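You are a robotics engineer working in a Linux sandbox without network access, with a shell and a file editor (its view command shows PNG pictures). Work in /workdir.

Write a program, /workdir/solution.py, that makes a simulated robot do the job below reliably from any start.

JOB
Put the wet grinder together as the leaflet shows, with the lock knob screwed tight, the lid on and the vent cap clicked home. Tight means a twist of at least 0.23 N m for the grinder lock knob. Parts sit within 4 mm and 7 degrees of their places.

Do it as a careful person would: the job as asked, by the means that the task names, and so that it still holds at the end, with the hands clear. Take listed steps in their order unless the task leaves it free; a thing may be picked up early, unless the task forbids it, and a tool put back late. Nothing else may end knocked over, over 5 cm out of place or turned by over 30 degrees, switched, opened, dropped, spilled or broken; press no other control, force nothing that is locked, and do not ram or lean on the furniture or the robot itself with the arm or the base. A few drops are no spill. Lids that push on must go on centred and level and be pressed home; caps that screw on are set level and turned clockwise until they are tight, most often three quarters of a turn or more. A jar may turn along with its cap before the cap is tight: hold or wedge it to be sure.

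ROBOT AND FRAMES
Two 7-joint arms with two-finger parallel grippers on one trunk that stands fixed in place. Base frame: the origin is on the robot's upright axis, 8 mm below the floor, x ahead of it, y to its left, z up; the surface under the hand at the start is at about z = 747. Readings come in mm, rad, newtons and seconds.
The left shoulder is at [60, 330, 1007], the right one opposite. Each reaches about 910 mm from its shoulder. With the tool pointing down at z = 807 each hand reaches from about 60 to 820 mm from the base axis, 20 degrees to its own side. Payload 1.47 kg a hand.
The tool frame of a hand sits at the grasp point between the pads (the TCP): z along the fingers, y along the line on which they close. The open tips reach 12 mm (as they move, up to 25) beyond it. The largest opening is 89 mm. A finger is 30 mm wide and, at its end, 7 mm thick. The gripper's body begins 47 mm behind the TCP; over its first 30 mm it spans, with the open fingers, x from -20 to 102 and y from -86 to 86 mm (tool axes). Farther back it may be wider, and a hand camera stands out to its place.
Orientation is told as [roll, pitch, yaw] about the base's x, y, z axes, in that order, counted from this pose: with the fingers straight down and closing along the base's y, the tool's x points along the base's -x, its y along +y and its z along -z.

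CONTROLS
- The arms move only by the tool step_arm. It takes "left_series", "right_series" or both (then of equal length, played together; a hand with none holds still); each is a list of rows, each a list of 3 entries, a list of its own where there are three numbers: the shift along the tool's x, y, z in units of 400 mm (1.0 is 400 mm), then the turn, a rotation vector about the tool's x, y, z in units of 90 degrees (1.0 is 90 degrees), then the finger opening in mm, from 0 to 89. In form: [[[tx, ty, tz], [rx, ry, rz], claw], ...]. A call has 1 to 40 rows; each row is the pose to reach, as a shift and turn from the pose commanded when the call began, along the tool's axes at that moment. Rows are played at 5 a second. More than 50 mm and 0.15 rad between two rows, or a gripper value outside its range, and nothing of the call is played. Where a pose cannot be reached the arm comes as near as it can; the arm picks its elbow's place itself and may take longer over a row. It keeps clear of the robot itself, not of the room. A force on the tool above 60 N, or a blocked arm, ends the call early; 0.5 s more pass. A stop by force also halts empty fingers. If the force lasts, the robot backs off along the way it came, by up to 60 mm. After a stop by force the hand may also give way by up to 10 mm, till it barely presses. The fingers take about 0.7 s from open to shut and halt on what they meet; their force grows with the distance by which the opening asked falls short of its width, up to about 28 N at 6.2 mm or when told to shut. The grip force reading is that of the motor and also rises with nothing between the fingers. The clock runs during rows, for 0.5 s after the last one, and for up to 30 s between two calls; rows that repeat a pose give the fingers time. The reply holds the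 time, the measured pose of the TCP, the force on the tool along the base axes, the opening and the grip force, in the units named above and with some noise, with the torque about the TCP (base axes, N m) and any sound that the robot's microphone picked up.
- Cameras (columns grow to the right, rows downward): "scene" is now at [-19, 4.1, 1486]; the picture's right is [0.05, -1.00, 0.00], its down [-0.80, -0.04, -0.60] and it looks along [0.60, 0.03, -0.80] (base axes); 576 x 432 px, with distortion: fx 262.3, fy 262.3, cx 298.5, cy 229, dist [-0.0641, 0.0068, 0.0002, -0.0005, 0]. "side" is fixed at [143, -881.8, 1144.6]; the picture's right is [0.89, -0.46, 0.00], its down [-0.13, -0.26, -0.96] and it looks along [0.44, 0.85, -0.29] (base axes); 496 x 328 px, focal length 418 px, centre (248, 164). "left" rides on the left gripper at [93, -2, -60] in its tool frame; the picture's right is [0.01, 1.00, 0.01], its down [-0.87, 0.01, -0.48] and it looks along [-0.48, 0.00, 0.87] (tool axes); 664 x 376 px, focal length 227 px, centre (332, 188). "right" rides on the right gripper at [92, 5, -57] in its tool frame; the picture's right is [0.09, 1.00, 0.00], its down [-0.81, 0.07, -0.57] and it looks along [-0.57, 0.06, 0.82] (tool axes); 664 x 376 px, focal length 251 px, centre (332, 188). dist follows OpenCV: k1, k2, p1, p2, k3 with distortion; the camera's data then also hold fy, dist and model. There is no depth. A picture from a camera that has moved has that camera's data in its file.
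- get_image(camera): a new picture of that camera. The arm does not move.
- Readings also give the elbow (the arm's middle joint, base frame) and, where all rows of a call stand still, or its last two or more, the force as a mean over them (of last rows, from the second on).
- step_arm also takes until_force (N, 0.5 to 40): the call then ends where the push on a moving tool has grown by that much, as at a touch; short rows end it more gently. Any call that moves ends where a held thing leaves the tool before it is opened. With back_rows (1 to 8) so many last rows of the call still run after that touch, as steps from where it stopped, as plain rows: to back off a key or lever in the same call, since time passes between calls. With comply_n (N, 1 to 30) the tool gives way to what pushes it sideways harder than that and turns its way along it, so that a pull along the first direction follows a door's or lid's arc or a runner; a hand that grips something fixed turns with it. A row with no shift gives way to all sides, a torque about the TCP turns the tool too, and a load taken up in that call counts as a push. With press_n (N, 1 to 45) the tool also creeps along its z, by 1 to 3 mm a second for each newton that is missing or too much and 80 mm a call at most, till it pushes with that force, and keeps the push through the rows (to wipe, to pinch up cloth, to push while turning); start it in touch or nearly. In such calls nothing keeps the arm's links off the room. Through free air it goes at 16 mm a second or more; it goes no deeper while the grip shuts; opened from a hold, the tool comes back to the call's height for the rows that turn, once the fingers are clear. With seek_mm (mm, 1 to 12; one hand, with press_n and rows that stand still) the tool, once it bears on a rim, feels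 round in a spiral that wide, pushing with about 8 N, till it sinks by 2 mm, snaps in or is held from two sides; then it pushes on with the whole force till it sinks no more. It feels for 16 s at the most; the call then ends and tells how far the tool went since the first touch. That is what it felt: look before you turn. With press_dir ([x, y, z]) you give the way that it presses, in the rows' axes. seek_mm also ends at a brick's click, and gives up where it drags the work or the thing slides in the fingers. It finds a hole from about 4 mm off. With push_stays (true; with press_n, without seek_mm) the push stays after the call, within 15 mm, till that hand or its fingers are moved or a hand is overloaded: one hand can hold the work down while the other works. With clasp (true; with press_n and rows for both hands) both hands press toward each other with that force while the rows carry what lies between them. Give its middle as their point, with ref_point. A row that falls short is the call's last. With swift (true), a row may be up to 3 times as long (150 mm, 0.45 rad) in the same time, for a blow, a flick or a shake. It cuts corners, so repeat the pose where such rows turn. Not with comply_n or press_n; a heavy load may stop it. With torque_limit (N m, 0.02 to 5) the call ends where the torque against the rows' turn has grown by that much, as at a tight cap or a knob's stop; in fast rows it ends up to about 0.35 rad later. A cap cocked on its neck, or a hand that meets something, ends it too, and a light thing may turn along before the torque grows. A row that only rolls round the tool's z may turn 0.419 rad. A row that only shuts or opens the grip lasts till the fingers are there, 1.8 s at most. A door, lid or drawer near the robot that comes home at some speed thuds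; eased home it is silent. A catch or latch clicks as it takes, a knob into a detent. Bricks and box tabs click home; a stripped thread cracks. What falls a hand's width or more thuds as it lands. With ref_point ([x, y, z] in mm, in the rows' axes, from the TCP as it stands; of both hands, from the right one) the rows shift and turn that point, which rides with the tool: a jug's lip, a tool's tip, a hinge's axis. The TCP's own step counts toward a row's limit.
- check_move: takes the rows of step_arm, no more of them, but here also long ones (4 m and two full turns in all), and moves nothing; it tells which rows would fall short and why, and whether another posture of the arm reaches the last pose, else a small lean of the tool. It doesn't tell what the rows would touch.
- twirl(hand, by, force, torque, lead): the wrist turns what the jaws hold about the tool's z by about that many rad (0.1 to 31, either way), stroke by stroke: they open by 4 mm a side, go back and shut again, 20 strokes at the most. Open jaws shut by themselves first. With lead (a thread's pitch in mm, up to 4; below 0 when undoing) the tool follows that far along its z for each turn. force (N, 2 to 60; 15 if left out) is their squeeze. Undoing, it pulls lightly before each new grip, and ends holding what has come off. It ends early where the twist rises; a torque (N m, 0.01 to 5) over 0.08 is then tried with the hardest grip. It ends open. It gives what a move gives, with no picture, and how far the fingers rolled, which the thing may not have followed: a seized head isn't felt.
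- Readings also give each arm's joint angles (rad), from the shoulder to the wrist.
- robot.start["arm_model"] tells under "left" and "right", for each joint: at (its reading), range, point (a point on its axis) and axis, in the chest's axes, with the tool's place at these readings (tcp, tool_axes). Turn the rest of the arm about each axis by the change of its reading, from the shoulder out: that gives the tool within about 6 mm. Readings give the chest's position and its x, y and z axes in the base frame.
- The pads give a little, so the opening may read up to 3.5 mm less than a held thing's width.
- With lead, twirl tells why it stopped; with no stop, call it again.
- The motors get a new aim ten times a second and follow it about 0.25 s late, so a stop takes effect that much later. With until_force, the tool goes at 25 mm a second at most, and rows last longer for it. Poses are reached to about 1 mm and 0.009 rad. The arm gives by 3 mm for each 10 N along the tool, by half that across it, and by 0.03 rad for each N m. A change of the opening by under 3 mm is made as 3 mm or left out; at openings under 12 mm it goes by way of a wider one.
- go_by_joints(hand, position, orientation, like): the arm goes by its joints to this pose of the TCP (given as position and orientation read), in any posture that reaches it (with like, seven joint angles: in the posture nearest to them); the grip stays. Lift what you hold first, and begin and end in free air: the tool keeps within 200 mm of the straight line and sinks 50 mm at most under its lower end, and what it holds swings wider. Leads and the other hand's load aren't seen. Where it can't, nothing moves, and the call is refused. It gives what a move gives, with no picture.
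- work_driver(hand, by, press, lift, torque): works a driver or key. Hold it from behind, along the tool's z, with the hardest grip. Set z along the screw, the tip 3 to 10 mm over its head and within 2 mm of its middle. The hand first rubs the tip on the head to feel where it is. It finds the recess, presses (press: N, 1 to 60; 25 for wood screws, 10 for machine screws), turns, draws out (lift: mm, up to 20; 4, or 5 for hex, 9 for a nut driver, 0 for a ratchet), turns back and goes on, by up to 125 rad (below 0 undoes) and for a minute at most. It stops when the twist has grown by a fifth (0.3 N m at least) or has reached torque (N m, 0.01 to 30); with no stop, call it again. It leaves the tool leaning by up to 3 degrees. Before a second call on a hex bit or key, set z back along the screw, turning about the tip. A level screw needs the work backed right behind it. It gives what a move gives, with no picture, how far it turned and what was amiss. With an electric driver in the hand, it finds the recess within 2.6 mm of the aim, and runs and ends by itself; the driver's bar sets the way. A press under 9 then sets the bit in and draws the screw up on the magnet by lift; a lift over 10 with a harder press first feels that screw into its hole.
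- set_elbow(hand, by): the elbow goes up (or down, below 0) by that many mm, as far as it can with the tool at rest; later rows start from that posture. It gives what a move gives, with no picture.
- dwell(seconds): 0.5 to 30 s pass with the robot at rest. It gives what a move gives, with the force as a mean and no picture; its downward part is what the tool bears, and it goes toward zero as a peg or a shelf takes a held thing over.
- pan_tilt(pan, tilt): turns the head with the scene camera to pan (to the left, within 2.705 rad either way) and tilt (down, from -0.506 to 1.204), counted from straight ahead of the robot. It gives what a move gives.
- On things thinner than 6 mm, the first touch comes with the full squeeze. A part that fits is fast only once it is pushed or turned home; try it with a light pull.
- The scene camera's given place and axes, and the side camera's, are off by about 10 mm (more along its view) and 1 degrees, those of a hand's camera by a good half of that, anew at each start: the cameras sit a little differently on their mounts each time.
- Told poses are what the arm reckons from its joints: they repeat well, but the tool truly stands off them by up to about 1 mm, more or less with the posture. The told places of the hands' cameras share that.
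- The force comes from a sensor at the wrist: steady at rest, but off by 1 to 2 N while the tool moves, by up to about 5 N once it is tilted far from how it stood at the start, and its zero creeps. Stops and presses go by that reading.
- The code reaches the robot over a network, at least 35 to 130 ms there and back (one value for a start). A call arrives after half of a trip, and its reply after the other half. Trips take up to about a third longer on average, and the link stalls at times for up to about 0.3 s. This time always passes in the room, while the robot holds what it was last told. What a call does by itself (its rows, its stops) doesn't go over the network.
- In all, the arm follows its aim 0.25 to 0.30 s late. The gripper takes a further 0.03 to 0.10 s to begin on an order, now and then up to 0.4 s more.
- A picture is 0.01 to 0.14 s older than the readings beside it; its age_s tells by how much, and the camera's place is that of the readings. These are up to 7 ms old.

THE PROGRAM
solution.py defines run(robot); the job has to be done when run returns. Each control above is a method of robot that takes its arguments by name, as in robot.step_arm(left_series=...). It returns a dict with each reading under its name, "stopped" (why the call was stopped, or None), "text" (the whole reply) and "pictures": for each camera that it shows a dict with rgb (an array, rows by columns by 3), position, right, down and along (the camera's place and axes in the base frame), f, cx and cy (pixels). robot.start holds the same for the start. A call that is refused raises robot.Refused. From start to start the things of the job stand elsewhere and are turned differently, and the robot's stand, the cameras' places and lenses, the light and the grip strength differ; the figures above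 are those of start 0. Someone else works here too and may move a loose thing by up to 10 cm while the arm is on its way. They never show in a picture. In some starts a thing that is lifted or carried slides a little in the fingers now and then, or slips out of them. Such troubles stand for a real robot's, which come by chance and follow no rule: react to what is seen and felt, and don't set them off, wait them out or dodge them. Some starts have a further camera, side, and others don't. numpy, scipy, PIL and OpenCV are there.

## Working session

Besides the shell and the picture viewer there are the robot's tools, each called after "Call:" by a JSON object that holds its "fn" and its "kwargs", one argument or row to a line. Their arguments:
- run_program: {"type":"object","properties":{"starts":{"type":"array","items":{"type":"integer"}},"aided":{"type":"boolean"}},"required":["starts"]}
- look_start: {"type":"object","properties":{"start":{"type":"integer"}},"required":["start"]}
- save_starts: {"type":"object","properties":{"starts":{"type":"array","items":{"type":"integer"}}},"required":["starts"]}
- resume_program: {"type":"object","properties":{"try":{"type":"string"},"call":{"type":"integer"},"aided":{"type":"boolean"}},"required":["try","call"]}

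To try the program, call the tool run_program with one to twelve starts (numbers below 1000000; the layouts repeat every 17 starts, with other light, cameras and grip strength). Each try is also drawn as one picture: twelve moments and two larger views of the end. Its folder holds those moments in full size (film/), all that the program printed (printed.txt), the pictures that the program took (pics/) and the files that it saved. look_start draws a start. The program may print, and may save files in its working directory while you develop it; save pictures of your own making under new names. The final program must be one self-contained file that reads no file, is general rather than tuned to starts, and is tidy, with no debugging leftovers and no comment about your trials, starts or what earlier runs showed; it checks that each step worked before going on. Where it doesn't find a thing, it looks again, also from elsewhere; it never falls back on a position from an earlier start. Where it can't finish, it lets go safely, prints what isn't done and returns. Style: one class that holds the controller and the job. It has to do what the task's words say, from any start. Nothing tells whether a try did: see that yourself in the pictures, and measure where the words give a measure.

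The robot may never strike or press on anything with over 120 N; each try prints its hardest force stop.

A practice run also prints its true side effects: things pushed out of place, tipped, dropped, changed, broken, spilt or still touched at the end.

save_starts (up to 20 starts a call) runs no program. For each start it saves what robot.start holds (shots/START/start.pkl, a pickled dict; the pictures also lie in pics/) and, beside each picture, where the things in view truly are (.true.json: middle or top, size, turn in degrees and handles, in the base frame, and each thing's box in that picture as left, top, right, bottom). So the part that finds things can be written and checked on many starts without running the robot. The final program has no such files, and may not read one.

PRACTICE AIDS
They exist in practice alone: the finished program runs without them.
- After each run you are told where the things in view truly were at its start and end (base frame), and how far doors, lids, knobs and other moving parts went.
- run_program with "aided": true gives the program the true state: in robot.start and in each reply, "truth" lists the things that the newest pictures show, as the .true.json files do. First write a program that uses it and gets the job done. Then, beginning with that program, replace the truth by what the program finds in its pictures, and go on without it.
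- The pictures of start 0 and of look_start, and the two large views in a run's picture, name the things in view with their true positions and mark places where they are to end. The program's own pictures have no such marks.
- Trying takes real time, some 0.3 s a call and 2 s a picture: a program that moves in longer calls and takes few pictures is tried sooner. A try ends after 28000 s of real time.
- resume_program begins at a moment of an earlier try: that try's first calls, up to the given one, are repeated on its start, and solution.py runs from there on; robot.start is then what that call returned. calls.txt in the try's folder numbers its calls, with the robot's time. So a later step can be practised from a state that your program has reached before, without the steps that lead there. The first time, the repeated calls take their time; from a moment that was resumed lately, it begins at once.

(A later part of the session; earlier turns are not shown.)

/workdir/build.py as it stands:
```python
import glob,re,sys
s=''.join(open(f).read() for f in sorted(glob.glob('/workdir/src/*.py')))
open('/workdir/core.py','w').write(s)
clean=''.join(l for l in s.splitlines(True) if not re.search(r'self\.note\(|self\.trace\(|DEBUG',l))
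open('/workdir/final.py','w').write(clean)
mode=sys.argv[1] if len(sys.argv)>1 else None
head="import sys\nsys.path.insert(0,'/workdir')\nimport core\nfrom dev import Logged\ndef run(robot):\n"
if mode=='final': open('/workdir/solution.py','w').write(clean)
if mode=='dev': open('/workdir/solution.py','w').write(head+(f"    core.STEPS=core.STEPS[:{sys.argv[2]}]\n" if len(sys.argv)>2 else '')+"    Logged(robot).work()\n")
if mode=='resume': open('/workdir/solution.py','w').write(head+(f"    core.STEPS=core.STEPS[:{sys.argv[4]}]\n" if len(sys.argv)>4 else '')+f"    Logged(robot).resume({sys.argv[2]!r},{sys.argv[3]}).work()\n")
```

```bash
cd /workdir && cat src/d_sight.py
```

```text
    # Seeing

    def picture(self, arm):
        """A view from a hand's camera, taken at rest."""
        self.call("dwell", seconds=0.5)
        shot = self.call("get_image", camera=arm.name)["pictures"][arm.name]
        view = make_view(shot, arm.name, self.tool(arm.name), float(self.reading(arm, "opening")))
        return adjust(view, arm.lens)

    def looks(self, arm, *wishes):
        """Views from those of some viewpoints that the hand can get to."""
        views = []
        for wish in wishes:
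            try:
                self.travel(arm, self.viewpoint(arm, *wish))
            except Setback as setback:
                print(f"A view is left out: {setback}.")
                continue
            if not arm.held and arm.claw < WIDE_OPEN:
                self.grip(arm, WIDE_OPEN)
            views.append(self.picture(arm))
        return views

    def tour(self, arm, swing=0):
        """Views of the grinder and of the hand's side of the table."""
        k = arm.side
        wishes = ((-60, -40, 50, 400, -60 * k, 15), (-60, -40, 50, 400, 45 * k, 25), (-200, 60 * k - 35, 0, 330, 20 * k, 10),
                  (-170, 310 * k - 35, 0, 340, 0, 15), (-20, 330 * k - 35, 30, 340, -20 * k, 20))
        return self.looks(arm, *[(self.place(x, y, z)[:3, 3], reach, around + swing, tilt) for x, y, z, reach, around, tilt in wishes])

    def scenery(self, without=None):
        """The placed solids that can hide something."""
        solids = placed("base", self.base, self.scale)[1:]
        for part in self.parts:
            if part is not without and part.pose is not None:
                solids += placed(part.kind, part.pose, self.scale)
        return solids

    def survey(self):
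        """Finds the grinder, calibrates the hands' cameras on the scene and finds the parts."""
        views = []
        for arm in self.arms.values():
            self.swing(arm, arm.rest, postures(arm, arm.rest)[0][0])
        for arm in self.arms.values():
            own = []
            for y, azimuth in ((200, -15), (120, 0), (280, -35)):
                spot = shift(430, y * arm.side, 1090) @ attitude(azimuth * arm.side, 45)
                self.swing(arm, spot, postures(arm, spot)[0][0])
                own.append(self.picture(arm))
                self.base = rough_base(views + own)
                if self.base is not None:
                    break
            else:
                raise Setback("the grinder's base is not to be seen")
            own += self.tour(arm)
            self.travel(arm, arm.rest)
            arm.lens = Record(offset=calibrate(own), white=colour_at(own, apply(self.base, circle(35, DECK, 24))),
                              table=colour_at(own, apply(self.base, round_board(45))))
            views += [adjust(view, arm.lens) for view in own]
        _, self.base, self.scale = fine_base(self.base, views)
        for arm in self.arms.values():
            self.level_camera(arm, [view for view in views if view.hand == arm.name])
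        for kind in SEARCH_ORDER:
            self.parts.append(Record(kind=kind, pose=None, done=False, fast=kind not in FASTENED, decoys=[], tried=[], misses=[]))
            self.find(self.parts[-1], views)

    def level_camera(self, arm, views):
        """Corrects a camera's offset so that it sees the grinder at the height that both cameras agree on."""
        seen, _ = refine("base", self.base, self.scale, views, [], (9, 9, 9, 0, 0, 0, 0))
        upward = unit(np.mean([view.camera[2, :3] for view in views], 0))
        arm.lens.offset = arm.lens.offset @ shift(*upward * (self.base - seen)[2, 3])
        for view in views:
            adjust(view, arm.lens)

    def rests(self, kind, spot, fallen=False):
        """The ways in which a part can rest about a spot: for each its poses and how loosely they hold."""
        radius, _, height = np.array(KINDS[kind].half) * self.scale
        board, step = self.base[2, 3], -TABLE * self.scale
        local = apply(inverse(self.base), spot)[0, :2] - BOARD[:2, 3] * self.scale
        beyond = abs(local) - BOARD_HALF * self.scale
        outward = self.base[:3, beyond.argmax()] * np.sign(local[beyond.argmax()])
        spins = [turn("z", angle) for angle in range(0, KINDS[kind].period, 10)]
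        grounds = [board] * bool(beyond.max() < 12) + [board - step] * bool(beyond.max() > min(radius, height) - 12)
        found = [([shift(*spot[:2], ground + height) @ spin for spin in spins], LEVEL) for ground in grounds]
        if -10 < beyond.max() < radius + 12:
            frames = []
            for span in np.linspace(max(radius, 1.4 * step), max(2 * radius, 1.5 * step), 7):
                tilt = np.arcsin(step / span)
                out = (span - radius) * np.cos(tilt) + height * np.sin(tilt) - beyond.max()
                middle = (*(spot + out * outward)[:2], board - step + radius * np.sin(tilt) + height * np.cos(tilt))
                if abs(out) < 12:
                    frames += [pose(Rotation.from_rotvec(np.cross(UP, outward) * tilt).as_matrix(), middle) @ spin for spin in spins]
            found += [(frames, TILTED)] * bool(frames)
        if fallen:
            lying = [turn("z", angle) @ turn(axis, 90) for angle in range(0, 360, 10) for axis in "xy"[:1 + (kind == "holder")]]
            found += [([shift(*spot[:2], ground + radius) @ frame for frame in lying], TILTED) for ground in grounds]
        return found

    def find(self, part, views, fallen=False):
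        """Searches the views for a part, wherever it lies. Tells whether it was found."""
        kind, half = part.kind, np.array(KINDS[part.kind].half) * self.scale
        radius = 25.5 * self.scale if kind == "lid" else half[0]
        points = map_points(self.base[2, 3] + 1.8 * half[2])
        solids = self.solids(without=part)
        points[..., 2] += TABLE * (gaps(map_points(self.level(-5)), solids[1:2]) > 0)
        colour = colour_map(kind, views, points) * (gaps(points - 5 * UP, solids[2:]) > 0)
        merit = ring_mean(colour, 0, radius + 1) - 1.3 * ring_mean(colour, radius + 4, 1.5 * radius + 8)
        others, fits, least = self.scenery(without=part), [], 0.35 * merit.max()
        shifts = lattice(PLAN, min(6 + 0.4 * radius, 18), 1.5)
        for _ in range(7):
            spot, worth = points.reshape(-1, 3)[merit.argmax()], merit.max()
            if worth < max(least, 0.03):
                break
            merit[np.linalg.norm(points - spot, axis=2) < 12 + radius / 2] = 0
            showing = [view for view in views if sample(view.free, project(view, spot[None]))[0] > 0.5]
            near = sorted(showing, key=lambda view: np.linalg.norm(view.camera[:3, 3] - spot))[:5]
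            for frames, spread in self.rests(kind, spot, fallen) if near else ():
                score, frame = match(kind, frames, self.scale, near, others, shifts, spread)
                doubts = sum(distance(frame, decoy) < 10 for decoy in part.decoys)
                DEBUG.append((kind, worth, score, frame))
                if score > KINDS[kind].plain:
                    fits.append((score * worth ** 1.5 * 0.6 ** doubts, frame))
        if fits:
            part.pose = max(fits, key=first)[1]
        return bool(fits)

    def sight(self, part, view):
        """Fits the pose of a part that is at rest to a view from close by."""
        spec = KINDS[part.kind]
        frames = [about(part.pose[:3, 3], angle) @ part.pose for angle in range(-15, 16, 3) if abs(angle) < spec.period]
        spread = LEVEL if part.pose[2, 2] > 0.9999 else (5, 5, 0.1, 0.5, 0.5, 8, 0)
        score, frame = match(part.kind, frames, self.scale, [view], self.scenery(without=part), lattice(PLAN, 8, 1), spread)
        self.trace("sight", part.kind, score, frame)
        if score < spec.plain:
            part.decoys.append(part.pose)
            raise Setback(f"the {part.kind} is not where it was")
        part.pose = frame

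    def sight_held(self, arm, view):
        """Fits the pose of the held part in the fingers to a view."""
        kind, believed = arm.held.kind, view.tool @ arm.hold
        axes = turn("z", heading(view.tool @ turn("z", 90)) - 90)[:3, :3]
        frames = [believed @ turn("z", spin) for spin in range(0, KINDS[kind].period if kind in ("coupling", "knob") else 1, 5)]
        score, frame = match(kind, frames, self.scale, [view], [], lattice(axes.T[:1], 8, 0.5),
                             (0.5, 0.02, 0.05, 0.03, 0.06, 0.1, 0), axes=axes)
        self.trace("held", kind, score, frame, believed)
        if score > KINDS[kind].plain:
            arm.hold = inverse(view.tool) @ unspun(kind, frame, believed)
        arm.held.pose = view.tool @ arm.hold

    def sight_base(self, views, leeway):
        """Follows the grinder, and all that stands on its board, where the board has slid."""
        kind = "grinder" if self.part("drum").done else "base"
        others = [solid for part in self.parts if part.pose is not None for solid in placed(part.kind, part.pose, self.scale)]
        score, frame = match(kind, [self.base], self.scale, views, others, lattice(PLAN, leeway, 1),
                             leeway * np.array([0.1, 0.1, 0, 0, 0, 0.005, 0]))
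        self.trace("base", "base", score, frame, self.base)
        if score < 0.2:
            return False
        for part in self.parts:
            if part.pose is not None and gaps(np.r_[part.pose[:2, 3], 0], self.solids()[1:2]) < 0:
                part.pose = frame @ inverse(self.base) @ part.pose
        self.base = frame
        return True

    def sight_seated(self, part, seat, views):
        """Looks for a part on its seat or on the way down to it. Tells whether it is there."""
        spec = KINDS[part.kind]
        frames = [seat @ turn("z", spin) for spin in range(-20, 21, 5) if abs(spin) < spec.period and part.kind not in ("stone", "wiper")]
        heights = np.arange(-3, spec.gates[0] - spec.seat + 5, 0.7) * self.scale
        score, frame = match(part.kind, frames or [seat], self.scale, views, self.scenery(without=part),
                             heights[:, None] * UP, (0.1, 0.1, 3, 0.15, 0.15, 3, 0))
        self.trace("seated", part.kind, score, frame, seat)
        if score > spec.plain:
            part.pose = frame
        return score > spec.plain

    def locate(self, part, slot):
        """Finds out where a part is now: at its seat, near where it was last, or anywhere."""
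        busy = max(self.arms.values(), key=lambda arm: distance(arm.aim, arm.rest))
        seat, views = self.seat(part.kind, slot), []
        if part.pose is not None and aside(part.pose, seat) < 20:
            for swing in (0, 60 * busy.side):
                views += self.looks(busy, ((2 * seat + part.pose)[:3, 3] / 3, 190, swing, 30))
                if views and self.sight_base(views, 10) and self.sight_seated(part, self.seat(part.kind, slot), views):
                    return
        if part.pose is not None:
            spot = np.r_[part.pose[:2, 3], self.level(20)]
            arm = self.arms[HANDS[int(spot[1] < 0)]]
            views = self.looks(arm, (spot, 300, -30, 5), (spot, 300, 30, 25), (spot, 340, 0, -10))
            if views and self.sight_base(views, 10) and self.find(part, views, fallen=True):
                return
        views = [view for arm in self.arms.values() for view in self.tour(arm)]
        if not (views and self.sight_base(views, 30) and self.find(part, views, fallen=True)):
            part.pose = None
            raise Setback(f"the {part.kind} is not to be seen")
```

```bash
cd /workdir && cat src/b_vision.py; python build.py dev; cat solution.py
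```

```text
def ring(radius, lobes=0, depth=0.0):
    """A round outline, anticlockwise, with lobes if it has any."""
    count = 6 * lobes or 4 * int(2.5 * np.sqrt(radius))
    angles = np.arange(count) * 2 * np.pi / count
    return (radius + depth * np.cos(lobes * angles))[:, None] * np.c_[np.cos(angles), np.sin(angles)]


def mirrored(*upper):
    """An outline from its upper half, given from right to left."""
    return np.array([*upper, *[(x, -y) for x, y in upper[::-1]]], float)


def quartered(*first):
    """An outline from its first quarter."""
    return mirrored(*first, *[(-x, y) for x, y in first[::-1]])


def extrusion(outer, low, high, hole=None, frame=np.eye(4), sharp=True):
    """A solid that is an outline drawn out along z. Only a sharp one has edges to be seen."""
    loops = [outer] if hole is None else [outer, hole[::-1]]
    corners = np.vstack(loops)
    before, after = (np.vstack([np.roll(loop, k, 0) for loop in loops]) - corners for k in (1, -1))
    spacing = 1.5 + np.ptp(outer, axis=0).max() / 50
    counts = np.maximum(1, np.round(np.linalg.norm(after, axis=1) / spacing)).astype(int)
    shares = np.concatenate([(np.arange(count) + 0.5) / count for count in counts])
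    sides = np.repeat(np.arange(len(corners)), counts)
    return Record(corners=corners, before=before, after=after, low=low, high=high, frame=frame, sharp=sharp,
                  rim=corners[sides] + shares[:, None] * after[sides], along=unit(after[sides]),
                  heights=np.arange(low + spacing / 2, high, spacing),
                  size=np.hypot(np.linalg.norm(outer, axis=1).max(), (high - low) / 2))


def tube(radius, low, high, bore=0.0, **more):
    return extrusion(ring(radius), low, high, ring(bore) if bore else None, **more)


AXLE = turn("y", 90)
BOARD, BOARD_HALF = shift(-80.2, -37.5), np.array([196.5, 375.5])
SHAPES = {
    "fingers": [extrusion(quartered((half_x, half_y)), low, high, frame=shift(y=side * (WIDE_OPEN / 2 + y)), sharp=high == 0)
                for half_x, half_y, y, low, high in ((15, 3.5, 4.3, -38, 0), (11, 4, 11.8, -45, -12)) for side in (1, -1)],
    "base": [extrusion(quartered(BOARD_HALF), -0.5, 0, frame=BOARD),
             extrusion(quartered((94, 120), (69, 145.5)), 0, DECK - 0.5, frame=shift(y=-46.9), sharp=False),
             extrusion(quartered((79, 42)), DECK, TOWER_TOP, frame=shift(y=SOCKET_Y), sharp=False),
             tube(56.5, DECK - 2, DECK + 0.8), tube(20.7, TOWER_TOP - 1, SOCKET_TOP, 16.2, frame=shift(y=SOCKET_Y)),
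             tube(7.5, DECK, ROUND_TOP), extrusion(quartered((3.75, 6.6)), ROUND_TOP - 1, FLATS_TOP),
             tube(3.6, FLATS_TOP - 1, SHAFT_TOP)],
    "seal": [tube(16.9, -5.65, 5.65, 8.4)],
    "coupling": [extrusion(ring(24.5, 12, 1.0), -8.5, 8.5, ring(8.4))],
    "drum": [tube(90, 46.8, 47.2, 86.2), tube(88.4, -46.1, 47, 86.4), tube(10.7, -46.1, 23.8, 7.7),
             tube(87, -46.1, -27, 7.9, sharp=False)],
    "bush": [tube(20.7, -5.65, 5.65, 12.6)],
    "holder": [extrusion(quartered((17.5, 10.4), (24.5, 10.4), (24.5, 4.8), (27.7, 4.8), (27.7, 13.1), (9.3, 13.1),
                                   (9.3, 27.7), (3, 27.7), (3, 24), (6.7, 24), (6.7, 17.3)),
                         -27.3, 27.3, quartered((6.8, 4)))],
    "stone": [tube(30.8, -24.5, 11.3, frame=AXLE), tube(28.5, -27, 13.8, frame=AXLE),
              tube(3.75, 13, 24, frame=AXLE), tube(9, 23, 26.8, frame=AXLE)],
    "wiper": [extrusion(mirrored((30, 5.65), (25.3, 5.65), (25.3, 2.1), (13, 2.1)), -20, 31.5),
              extrusion(mirrored((14, 5.65), (-24.5, 5.65)), 16.5, 31.5),
              extrusion(mirrored((14, 2.35), (-30, 2.35)), -31.5, 17)],
    "keeper": [tube(27.2, -5.2, 5.2, 4.6)],
    "spring": [tube(8.3, -10.35, 10.35, 5.2)],
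    "collar": [tube(13.1, -5.2, 5.2, 4.6)],
    "knob": [extrusion(ring(16.4, 8, 0.7), -12.2, 12.0)],
    "lid": [tube(25.5, 1, 21.6, 22.5), tube(91, -14, -12, 90.9)],
    "vent": [tube(23.5, -7.5, 7.5)],
}
SHAPES["grinder"] = [*SHAPES["base"], tube(90, RIM_TOP - 0.2, RIM_TOP + 0.2, 86.2)]

# The middle and the spread of each thing's redness, blueness and brightness.
COLOURS = {
    **dict.fromkeys(("base", "grinder", "fingers"), ((0, 0, 0), (9, 9, 9))),
    **dict.fromkeys(("coupling", "knob"), ((0, 0, -1.4), (0.15, 0.13, 0.75))),
    **dict.fromkeys(("disc", "vent"), ((0, 0, -0.05), (0.13, 0.13, 0.6))),
    "housing": ((0.6, 0.07, -0.3), (0.42, 0.13, 0.8)),
    "board": ((-0.31, -0.14, -0.65), (0.17, 0.15, 0.7)),
    "seal": ((-0.34, 0.58, -0.6), (0.22, 0.2, 1.2)),
    "drum": ((0, 0, -0.55), (0.17, 0.15, 0.8)),
    "bush": ((0.85, -0.25, -0.25), (0.32, 0.45, 0.8)),
    "holder": ((0, 0, -0.1), (0.13, 0.13, 0.8)),
    "stone": ((0, 0, -0.8), (0.12, 0.12, 1.1)),
    "wiper": ((-0.52, 0.3, -0.4), (0.35, 0.18, 1.2)),
    "keeper": ((0.17, -0.95, -0.05), (0.2, 0.55, 0.55)),
    "spring": ((-0.02, 0, -0.6), (0.16, 0.15, 1.1)),
    "collar": ((0.23, -0.78, -0.7), (0.2, 0.33, 0.9)),
    "lid": ((0.72, 0.03, -0.75), (0.37, 0.17, 0.7)),
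}


def cross2(a, b):
    return a[..., 0] * b[..., 1] - a[..., 1] * b[..., 0]


def placed(kind, frame, scale):
    """The solids of a thing with their placements in the room."""
    return [(solid, frame @ np.diag([scale, scale, scale, 1]) @ solid.frame) for solid in SHAPES[kind]]


def hidden(points, eye, solids):
    """Which points the placed solids hide from an eye."""
    result, middle = np.zeros(len(points), bool), points.mean(0)
    spread, sight = np.linalg.norm(points - middle, axis=1).max(), unit(eye - middle)
    for solid, placement in solids:
        centre = apply(placement, UP * (solid.low + solid.high) / 2)[0] - middle
        if np.linalg.norm(centre - max(centre @ sight, 0) * sight) > 1.1 * solid.size + spread:
            continue
        local = np.linalg.inv(placement)
        start = apply(local, points)
        ray = apply(local, eye) - start + 1e-9
        enter, leave = np.sort(np.clip(((solid.low, solid.high) - start[:, 2:]) / ray[:, 2:], 0, 1)).T
        some = np.flatnonzero((leave > enter) & ~result)
        offset, ray = solid.corners - start[some, None, :2], ray[some, None]
        side, slope = cross2(ray, offset), cross2(ray, solid.after)
        met = np.where((side > 0) != (side + slope > 0), cross2(offset, solid.after) / (slope + 1e-12), np.inf)
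        earlier = (met < enter[some, None]).sum(1)
        result[some] = (earlier % 2 == 1) | ((met < leave[some, None]).sum(1) > earlier)
    return result


def edges(solids, eye, others):
    """Points on the edges of placed solids that an eye sees, and the edges' directions."""
    points, directions = [], []
    for solid, placement in solids:
        if not solid.sharp:
            continue
        toward = apply(np.linalg.inv(placement), eye)[:, :2] - solid.corners
        grazed = (cross2(solid.before, toward) * cross2(solid.after, toward) > 0) & (cross2(solid.after, solid.before) > 0)
        posts = (solid.corners - 0.03 * unit(unit(solid.before) + unit(solid.after)))[grazed]
        rim = solid.rim + 0.03 * solid.along[:, ::-1] * (1, -1)
        local = [np.c_[rim, np.full(len(rim), z)] for z in (solid.low, solid.high)]
        local.append(np.c_[np.repeat(posts, len(solid.heights), 0), np.tile(solid.heights, len(posts))])
        level = np.c_[solid.along, np.zeros(len(rim))]
        points.append(apply(placement, np.vstack(local)))
        directions.append(np.vstack([level, level, np.tile(UP, (len(local[2]), 1))]) @ placement[:3, :3].T)
    points, directions = np.vstack(points), unit(np.vstack(directions))
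    sight = unit(eye - points)
    seen = ~hidden(points + 0.3 * sight, eye, solids + others) & (abs((sight * directions).sum(1)) < 0.97)
    return points[seen], directions[seen]


def make_view(shot, hand, tool, opening):
    """A picture of a hand's camera with the camera's told pose and the pixels that the fingers leave free."""
    axes = Rotation.from_matrix(np.array([shot["right"], shot["down"], shot["along"]]).T).as_matrix()
    view = Record(raw=np.array(shot["rgb"], np.uint8), camera=pose(axes, shot["position"]), hand=hand, tool=tool, opening=opening,
                  focal=shot["f"], centre=np.array([shot["cx"], shot["cy"]]) - 0.5)
    view.told = view.camera
    return view


def adjust(view, lens):
    """Applies what is known of its camera to a view: its offset, and how white and the table look in it."""
    palest = view.raw.min(2)
    white = lens.white if lens else view.raw[palest >= np.percentile(palest, 99)].mean(0)
    view.camera, view.table = (view.told @ lens.offset, tints(lens.table / white)) if lens else (view.told, None)
    view.rgb, view.cues = (view.raw / white).astype(np.float32), {}
    covered = np.ones(view.raw.shape[:2], np.uint8)
    covered[1:-1, 1:-1] = 0
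    for piece in [*finger_pieces(view.opening), box_points((-20, -60, -50), (28, 60, -43), 60)]:
        pixels = project(view, apply(view.tool, piece))
        cv2.fillConvexPoly(covered, cv2.convexHull(np.clip(pixels, -3000, 3000).round().astype(np.int32)), 1)
    view.free = 1 - cv2.dilate(covered, np.ones((7, 7), np.uint8)).astype(np.float32)
    return view


def project(view, points):
    local = (points - view.camera[:3, 3]) @ view.camera[:3, :3]
    return view.focal * local[..., :2] / np.maximum(local[..., 2:], 1) + view.centre


def sample(image, pixels, method=cv2.INTER_LINEAR):
    """An image's values at pixels; zero outside it."""
    if not pixels.size:
        return np.zeros((*pixels.shape[:-1], *image.shape[2:]))
    grid = pixels.reshape(len(pixels), -1, 2).astype(np.float32)
    return cv2.remap(image, grid, None, method).reshape(*pixels.shape[:-1], *image.shape[2:])


def lattice(directions, extent, step):
    """The points of a grid along some directions, out to a distance."""
    steps = np.arange(-(extent // step), extent // step + 1) * step
    points = np.array(list(itertools.product(steps, repeat=len(directions)))) @ np.array(directions)
    return points[np.linalg.norm(points, axis=1) < extent + step / 2]


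def motion(offset):
    """The pose for three shifts and a rotation vector."""
    return pose(Rotation.from_rotvec(offset[3:6], degrees=True).as_matrix(), offset[:3])


def tints(rgb):
    """Redness, blueness and brightness, as logarithms, of colours in which white is 1."""
    logs = np.log(rgb + 0.06)
    return np.stack([logs[..., 0] - logs[..., 1], logs[..., 2] - logs[..., 1], np.log(rgb.max(-1) + 0.06)], -1)


def likeness(shades, middle, spread):
    return (1 / (1 + (((shades - middle) / spread) ** 2).sum(-1) ** 3)).astype(np.float32)


def cues(view, kind):
    """Images that show a kind of thing in a view: its colour, the channels with its edges, and their directions."""
    if kind not in view.cues:
        smooth = cv2.GaussianBlur(view.rgb, (0, 0), 0.7)
        shades = tints(smooth)
        colour = likeness(shades, *COLOURS[kind])
        if view.table is not None:
            colour *= 1 - likeness(shades, view.table, (0.14, 0.1, 0.7))
        grey = 0.06 if kind == "stone" else 0.33
        channels = smooth @ np.float32([[grey, 0.7, -0.4], [grey, -0.7, -0.4], [grey, 0, 0.8]])
        level = cv2.GaussianBlur(view.rgb.mean(2), (0, 0), 2) + 0.15
        dy, dx = (part / level[..., None] for part in np.gradient(channels, axis=(0, 1)))
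        power = cv2.dilate((dx ** 2 + dy ** 2).sum(2), np.ones((3, 3))) + 0.035 ** 2
        weight = 0.25 + 0.75 * cv2.dilate(colour, np.ones((5, 5)))
        grain = np.dstack([(dx ** 2 - dy ** 2).sum(2), 2 * (dx * dy).sum(2)]) * (weight / power)[..., None]
        view.cues = {kind: Record(colour=colour * view.free, channels=channels, level=level, weight=weight * view.free,
                                  grain=cv2.GaussianBlur(grain, (0, 0), 0.6) * view.free[..., None])}
    return view.cues[kind]


def colour_map(kind, views, points):
    """The share of the views in which each point has the colour of a thing."""
    pixels = [project(view, points) for view in views]
    total = sum(sample(cues(view, kind).colour, at) for view, at in zip(views, pixels))
    return total / (0.2 + sum(sample(view.free, at) for view, at in zip(views, pixels)))


def ring_mean(cells, inner, outer):
    """The mean of a map over a ring round each cell."""
    steps = np.arange(-(outer // CELL), outer // CELL + 1) * CELL
    radii = np.hypot(steps, steps[:, None])
    kernel = (radii >= inner) & (radii <= outer)
    return cv2.filter2D(cells, -1, kernel / kernel.sum())


def map_points(height):
    """The cells of a level map of the work place."""
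    x, y = np.meshgrid(np.arange(200, 950, CELL), np.arange(-720, 720, CELL))
    return np.dstack([x, y, np.full(x.shape, height)])


def drawn(view, solids, others):
    """The visible edge points of placed solids, their pixels, and the edges' normals in the picture."""
    points, directions = edges(solids, view.camera[:3, 3], others)
    pixels = project(view, points)
    return points, pixels, unit(project(view, points + 0.1 * directions) - pixels)[:, ::-1] * (1, -1)


def support(kind, frame, scale, views, others, shifts=np.zeros((1, 3))):
    """How well the views show a thing's edges, for each shift of its pose."""
    total, count = np.zeros(len(shifts)), np.full(len(shifts), 12.0)
    for view in views:
        points, _, normals = drawn(view, placed(kind, frame, scale), others)
        if len(points):
            pixels, (u, v) = project(view, points + shifts[:, None]), normals.T
            total += (sample(cues(view, kind).grain, pixels) * np.c_[u * u - v * v, 2 * u * v]).sum((1, 2))
            count += sample(view.free, pixels).sum(1)
    return total / count


def nearest_edges(view, kind, pixels, normals, reach):
    """How far along its normal the best edge lies from each pixel, and how much it counts."""
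    cue, steps = cues(view, kind), np.arange(-reach - 1, reach + 1.1, 0.25)
    track = pixels[:, None] + steps[:, None] * normals[:, None]
    across = normals[:, None, ::-1] * (1, -1)
    profile = sum(sample(cue.channels, track + k * across, cv2.INTER_CUBIC) for k in (-1, 0, 1)) / 3
    slope = np.linalg.norm(profile[:, 4:] - profile[:, :-4], axis=2) / (sample(cue.level, pixels)[:, None] + 1e-3)
    left, middle, right, steps = slope[:, :-4], slope[:, 2:-2], slope[:, 4:], steps[4:-4]
    peak = (middle >= slope[:, 1:-3]) & (middle > slope[:, 3:-1])
    merit = peak * middle * sample(cue.weight, track[:, 4:-4])
    rows, best = np.arange(len(pixels)), (merit / (1 + (steps / reach) ** 2)).argmax(1)
    between = 0.25 * (right - left) / np.maximum(2 * middle - left - right, 1e-6)
    return steps[best] + np.clip(between[rows, best], -0.2, 0.2), merit[rows, best] ** 2 / (merit[rows, best] ** 2 + 0.06 ** 2)


def refine(kind, frame, scale, views, others, spread, prior=None, axes=np.eye(3), reaches=(3, 2, 1.5, 1.5)):
    """Fits a thing's pose and scale to the edges in the views.

    Spread tells how far its shifts along the axes, its turns about them and its scale may differ from the prior.
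    """
    prior, first_scale, stiffness = frame if prior is None else prior, scale, np.diag(np.maximum(spread, 1e-5) ** -2.0)
    for reach in reaches:
        rows, offsets, weights = [], [], []
        for view in views:
            points, pixels, normals = drawn(view, placed(kind, frame, scale), others)
            offset, weight = nearest_edges(view, kind, pixels, normals, reach)
            depth = np.maximum((points - view.camera[:3, 3]) @ view.camera[:3, 2], 1)
            slopes = np.c_[normals * view.focal, -((pixels - view.centre) * normals).sum(1)] / depth[:, None]
            slopes, levers = slopes @ view.camera[:3, :3].T, points - frame[:3, 3]
            rows.append(np.c_[slopes @ axes, np.radians(np.cross(levers, slopes)) @ axes, (slopes * levers).sum(1)])
            offsets.append(offset)
            weights.append(weight * 200 / (weight.sum() + 30))
        rows, offsets, weights = np.vstack(rows), np.concatenate(offsets), np.concatenate(weights)
        twist = Rotation.from_matrix(frame[:3, :3] @ prior[:3, :3].T).as_rotvec(degrees=True)
        apart = np.r_[(frame[:3, 3] - prior[:3, 3]) @ axes, twist @ axes, scale / first_scale - 1]
        step = np.zeros(7)
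        for tolerance in (reach, reach / 2, reach / 3, reach / 3):
            weighted = rows.T * weights / (1 + ((offsets - rows @ step) / tolerance) ** 2)
            step = np.linalg.solve(weighted @ rows + stiffness, weighted @ offsets - stiffness @ apart)
        pivot = pose(axes, frame[:3, 3])
        frame, scale = pivot @ motion(step) @ inverse(pivot) @ frame, scale * (1 + step[6])
    return frame, scale


def match(kind, frames, scale, views, others, shifts, spread, **how):
    """The best fit of a thing from several first guesses, each tried at all shifts: its support and its pose."""
    guesses = []
    for frame in frames:
        scores = support(kind, frame, scale, views, others, shifts)
        guesses.append((scores.max(), shift(*shifts[scores.argmax()]) @ frame))
    fits = [refine(kind, frame, scale, views, others, spread, **how)[0] for _, frame in sorted(guesses, key=first)[-2:]]
    return max(((support(kind, fit, scale, views, others)[0], fit) for fit in fits), key=first)


def round_board(margin):
    """Points round the board's edge, in the grinder's frame."""
    return apply(BOARD, extrusion(quartered(BOARD_HALF + margin), 0, 1).rim @ PLAN)


def rough_base(views):
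    """The grinder's frame from its white disc on the red housing and from the green board, or None."""
    points = map_points(ROUGH_BOARD + DECK)
    merit = ring_mean(colour_map("disc", views, points), 0, 54) * ring_mean(colour_map("housing", views, points), 62, 82)
    if merit.max() < 0.25:
        return None
    frames = np.array([shift(*points.reshape(-1, 3)[merit.argmax()] - DECK * UP) @ turn("z", yaw) for yaw in range(360)])
    inside, outside = (colour_map("board", views, apply(frames, round_board(margin))) for margin in (-15, 35))
    return frames[(inside.mean(1) - outside.mean(1)).argmax()]


def fine_base(frame, views):
    """The grinder's support, frame and scale, fitted from a rough frame."""
    fits = [refine("base", frame, scale, views, [], (15, 15, 15, 0, 0, 5, 0.05), reaches=(12, 9, 7, 5, 3, 2, 1.5, 1.5))
            for scale in (0.98, 1.02, 1.06)]
    return max(((support("base", *fit, views, [])[0], *fit) for fit in fits), key=first)


def colour_at(views, points):
    """The usual colour of some points in the views of one camera."""
    pixels = [project(view, points) for view in views]
    return np.median(np.vstack([sample(view.raw, at)[sample(view.free, at) > 0.9] for view, at in zip(views, pixels)]), 0)


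def fingertips(views):
    """Where the middle between the open fingertips appears, in the frame of the camera that took the views."""
    one = views[0]
    still = Record(rgb=np.max([view.rgb for view in views], 0), camera=inverse(one.tool) @ one.camera,
                   focal=one.focal, centre=one.centre, free=np.ones_like(one.free), table=None, cues={})
    _, tips = match("fingers", [shift(z=tip_reach(WIDE_OPEN))], 1, [still], [],
                    lattice(np.eye(3), 10, 1.25), (9, 9, 9, 0, 0, 0, 0))
    return apply(inverse(still.camera), tips[:3, 3])[0]


def calibrate(views):
    """The offset of a camera from its told pose that makes matched points meet and puts the fingers in their place."""
    finder, matcher, found, pairs = cv2.SIFT_create(1500, enable_precise_upscale=True), cv2.BFMatcher(), [], []
    for view in views:
        grey = cv2.convertScaleAbs(view.rgb.mean(2), alpha=220)
        spots, marks = finder.detectAndCompute(grey, cv2.erode(view.free, np.ones((31, 31))).astype(np.uint8))
        rays = (np.array([spot.pt for spot in spots]) - view.centre) / view.focal
        found.append((np.c_[rays, np.ones(len(rays))], marks))
    for a, b in itertools.combinations(range(len(views)), 2):
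        pairs += [(a, b, found[a][0][best.queryIdx], found[b][0][best.trainIdx])
                  for best, second in matcher.knnMatch(found[a][1], found[b][1], k=2) if best.distance < 0.72 * second.distance]
    a, b, rays_a, rays_b = map(np.array, zip(*pairs))
    told = np.array([view.told for view in views])

    def misses(offset, tips, trust):
        cameras = told @ motion(offset)
        axes_a, axes_b, baseline = cameras[a, :3, :3], cameras[b, :3, :3], cameras[b, :3, 3] - cameras[a, :3, 3]
        lines_a = np.einsum("nij,ni->nj", axes_a, np.cross(baseline, np.einsum("nij,nj->ni", axes_b, rays_b)))
        lines_b = np.einsum("nij,ni->nj", axes_b, np.cross(baseline, np.einsum("nij,nj->ni", axes_a, rays_a)))
        miss = (lines_a * rays_a).sum(1) / np.linalg.norm(np.c_[lines_a[:, :2], lines_b[:, :2]], axis=1) * views[0].focal
        astray = apply(inverse(views[0].tool) @ cameras[0], tips)[0] - UP * tip_reach(WIDE_OPEN)
        return np.r_[np.sign(miss) * tolerance * np.sqrt(np.log1p((miss / tolerance) ** 2)),
                     trust * astray, offset / (40, 40, 40, 4, 4, 4)]

    offset = np.zeros(6)
    for tolerance in (4, 1, 0.4):
        offset = least_squares(misses, offset, args=(UP, 0)).x
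    for view in views:
        view.camera = view.told @ motion(offset)
    tips = fingertips(views)
    return motion(least_squares(misses, offset, args=(tips, 5)).x)
import sys
sys.path.insert(0,'/workdir')
import core
from dev import Logged
def run(robot):
    Logged(robot).work()
```

Call:
{"fn": "run_program", "kwargs": {
  "starts": [0,4],
  "aided": true
}}

```text
start 0: the program ran to its end; ended at 1621 s after 1103 calls; force stops 0; side effects: none; picture: runs/024_start0/film.png
truly, at the start (base frame, mm): blue shaft seal middle [533.0, 343.0, 764.0], turned 130.0 degrees; black drive coupling middle [377.0, 147.0, 764.0], turned -71.0 degrees; steel grinder drum middle [698.0, 341.0, 805.0], turned 119.0 degrees; red thrust bush middle [440.0, 281.0, 764.0], turned 101.0 degrees; white stone holder middle [529.0, 211.0, 786.0], turned 165.0 degrees; roller stone middle [503.0, 106.0, 790.0], turned -1.0 degrees; blue batter wiper middle [508.0, -55.0, 790.0], turned -178.0 degrees; roller stone middle [501.0, 16.0, 790.0], turned 179.0 degrees; blue batter wiper middle [505.0, -122.0, 791.0], turned 179.0 degrees; yellow keeper disc middle [422.0, -343.0, 764.0], turned -62.0 degrees; pressure spring middle [470.0, -336.0, 769.0], turned -67.0 degrees; brass spring collar middle [535.0, -434.0, 753.0], turned -107.0 degrees; clear grinder lid middle [663.0, -310.0, 780.0], turned 108.0 degrees; grinder lock knob middle [368.0, -166.0, 761.0], turned -19.0 degrees; white vent cap middle [437.0, -273.0, 766.0], turned 66.0 degrees; wet grinder base middle [659.0, -41.0, 868.0], turned -91.0 degrees
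truly, at the end (base frame, mm): blue shaft seal middle [662.0, 6.0, 816.0], turned 118.0 degrees; black drive coupling middle [662.0, 5.0, 830.0], turned 15.0 degrees; steel grinder drum middle [661.0, 5.0, 884.0], turned 13.0 degrees; red thrust bush middle [661.0, 6.0, 862.0], turned -142.0 degrees; white stone holder middle [662.0, 6.0, 895.0], turned -97.0 degrees; roller stone middle [659.0, -40.0, 888.0], turned -2.0 degrees; blue batter wiper middle [710.0, 0.0, 891.0], turned -7.0 degrees; roller stone middle [665.0, 52.0, 888.0], turned 177.0 degrees; blue batter wiper middle [614.0, 12.0, 891.0], turned 173.0 degrees; yellow keeper disc middle [662.0, 6.0, 928.0], turned 50.0 degrees; pressure spring middle [662.0, 5.0, 943.0], turned -147.0 degrees; brass spring collar middle [661.0, 6.0, 958.0], turned -10.0 degrees; clear grinder lid middle [662.0, 6.0, 944.0], turned 167.0 degrees; grinder lock knob middle [662.0, 6.0, 976.0], turned 91.0 degrees; white vent cap middle [659.0, -139.0, 896.0], turned 33.0 degrees
Trying again: the drum sticks above its place.
The grinder is put together.

start 4: the program ran to its end; ended at 1456 s after 922 calls; force stops 0; side effects: none; picture: runs/024_start4/film.png
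truly, at the start (base frame, mm): blue shaft seal middle [401.0, 243.0, 748.0], turned 163.0 degrees; black drive coupling middle [373.0, 361.0, 740.0], turned -125.0 degrees; steel grinder drum middle [594.0, 335.0, 788.0], turned -173.0 degrees; red thrust bush middle [290.0, 321.0, 737.0], turned -176.0 degrees; white stone holder middle [321.0, 233.0, 770.0], turned -12.0 degrees; roller stone middle [450.0, 102.0, 773.0], turned 5.0 degrees; blue batter wiper middle [462.0, -62.0, 774.0], turned -165.0 degrees; roller stone middle [458.0, 12.0, 773.0], turned -175.0 degrees; blue batter wiper middle [473.0, -109.0, 774.0], turned -167.0 degrees; yellow keeper disc middle [510.0, -277.0, 748.0], turned 172.0 degrees; pressure spring middle [402.0, -348.0, 753.0], turned -123.0 degrees; brass spring collar middle [408.0, -414.0, 748.0], turned -87.0 degrees; clear grinder lid middle [681.0, -276.0, 764.0], turned -5.0 degrees; grinder lock knob middle [391.0, -180.0, 755.0], turned 3.0 degrees; white vent cap middle [551.0, -387.0, 750.0], turned -172.0 degrees; green work board middle [541.0, -25.0, 743.0], turned -85.0 degrees
truly, at the end (base frame, mm): blue shaft seal middle [617.0, 19.0, 800.0], turned 143.0 degrees; black drive coupling middle [616.0, 19.0, 814.0], turned -129.0 degrees; steel grinder drum middle [617.0, 19.0, 868.0], turned 40.0 degrees; red thrust bush middle [617.0, 19.0, 846.0], turned 47.0 degrees; white stone holder middle [617.0, 19.0, 879.0], turned -91.0 degrees; roller stone middle [619.0, -26.0, 872.0], turned 4.0 degrees; blue batter wiper middle [666.0, 19.0, 875.0], turned -1.0 degrees; roller stone middle [616.0, 65.0, 872.0], turned -177.0 degrees; blue batter wiper middle [569.0, 20.0, 875.0], turned 179.0 degrees; yellow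 keeper disc middle [617.0, 19.0, 911.0], turned -174.0 degrees; pressure spring middle [617.0, 20.0, 927.0], turned 5.0 degrees; brass spring collar middle [617.0, 19.0, 942.0], turned 41.0 degrees; clear grinder lid middle [681.0, -277.0, 764.0], turned -5.0 degrees; grinder lock knob middle [617.0, 19.0, 960.0], turned -173.0 degrees; white vent cap middle [551.0, -387.0, 750.0], turned -172.0 degrees
Trying again: the left hand has no free way.
Trying again: the right hand has no free way.
Trying again: the keeper is not where it was.
Stopped because the knob could not be put on. Not done: knob, vent, lid.
```

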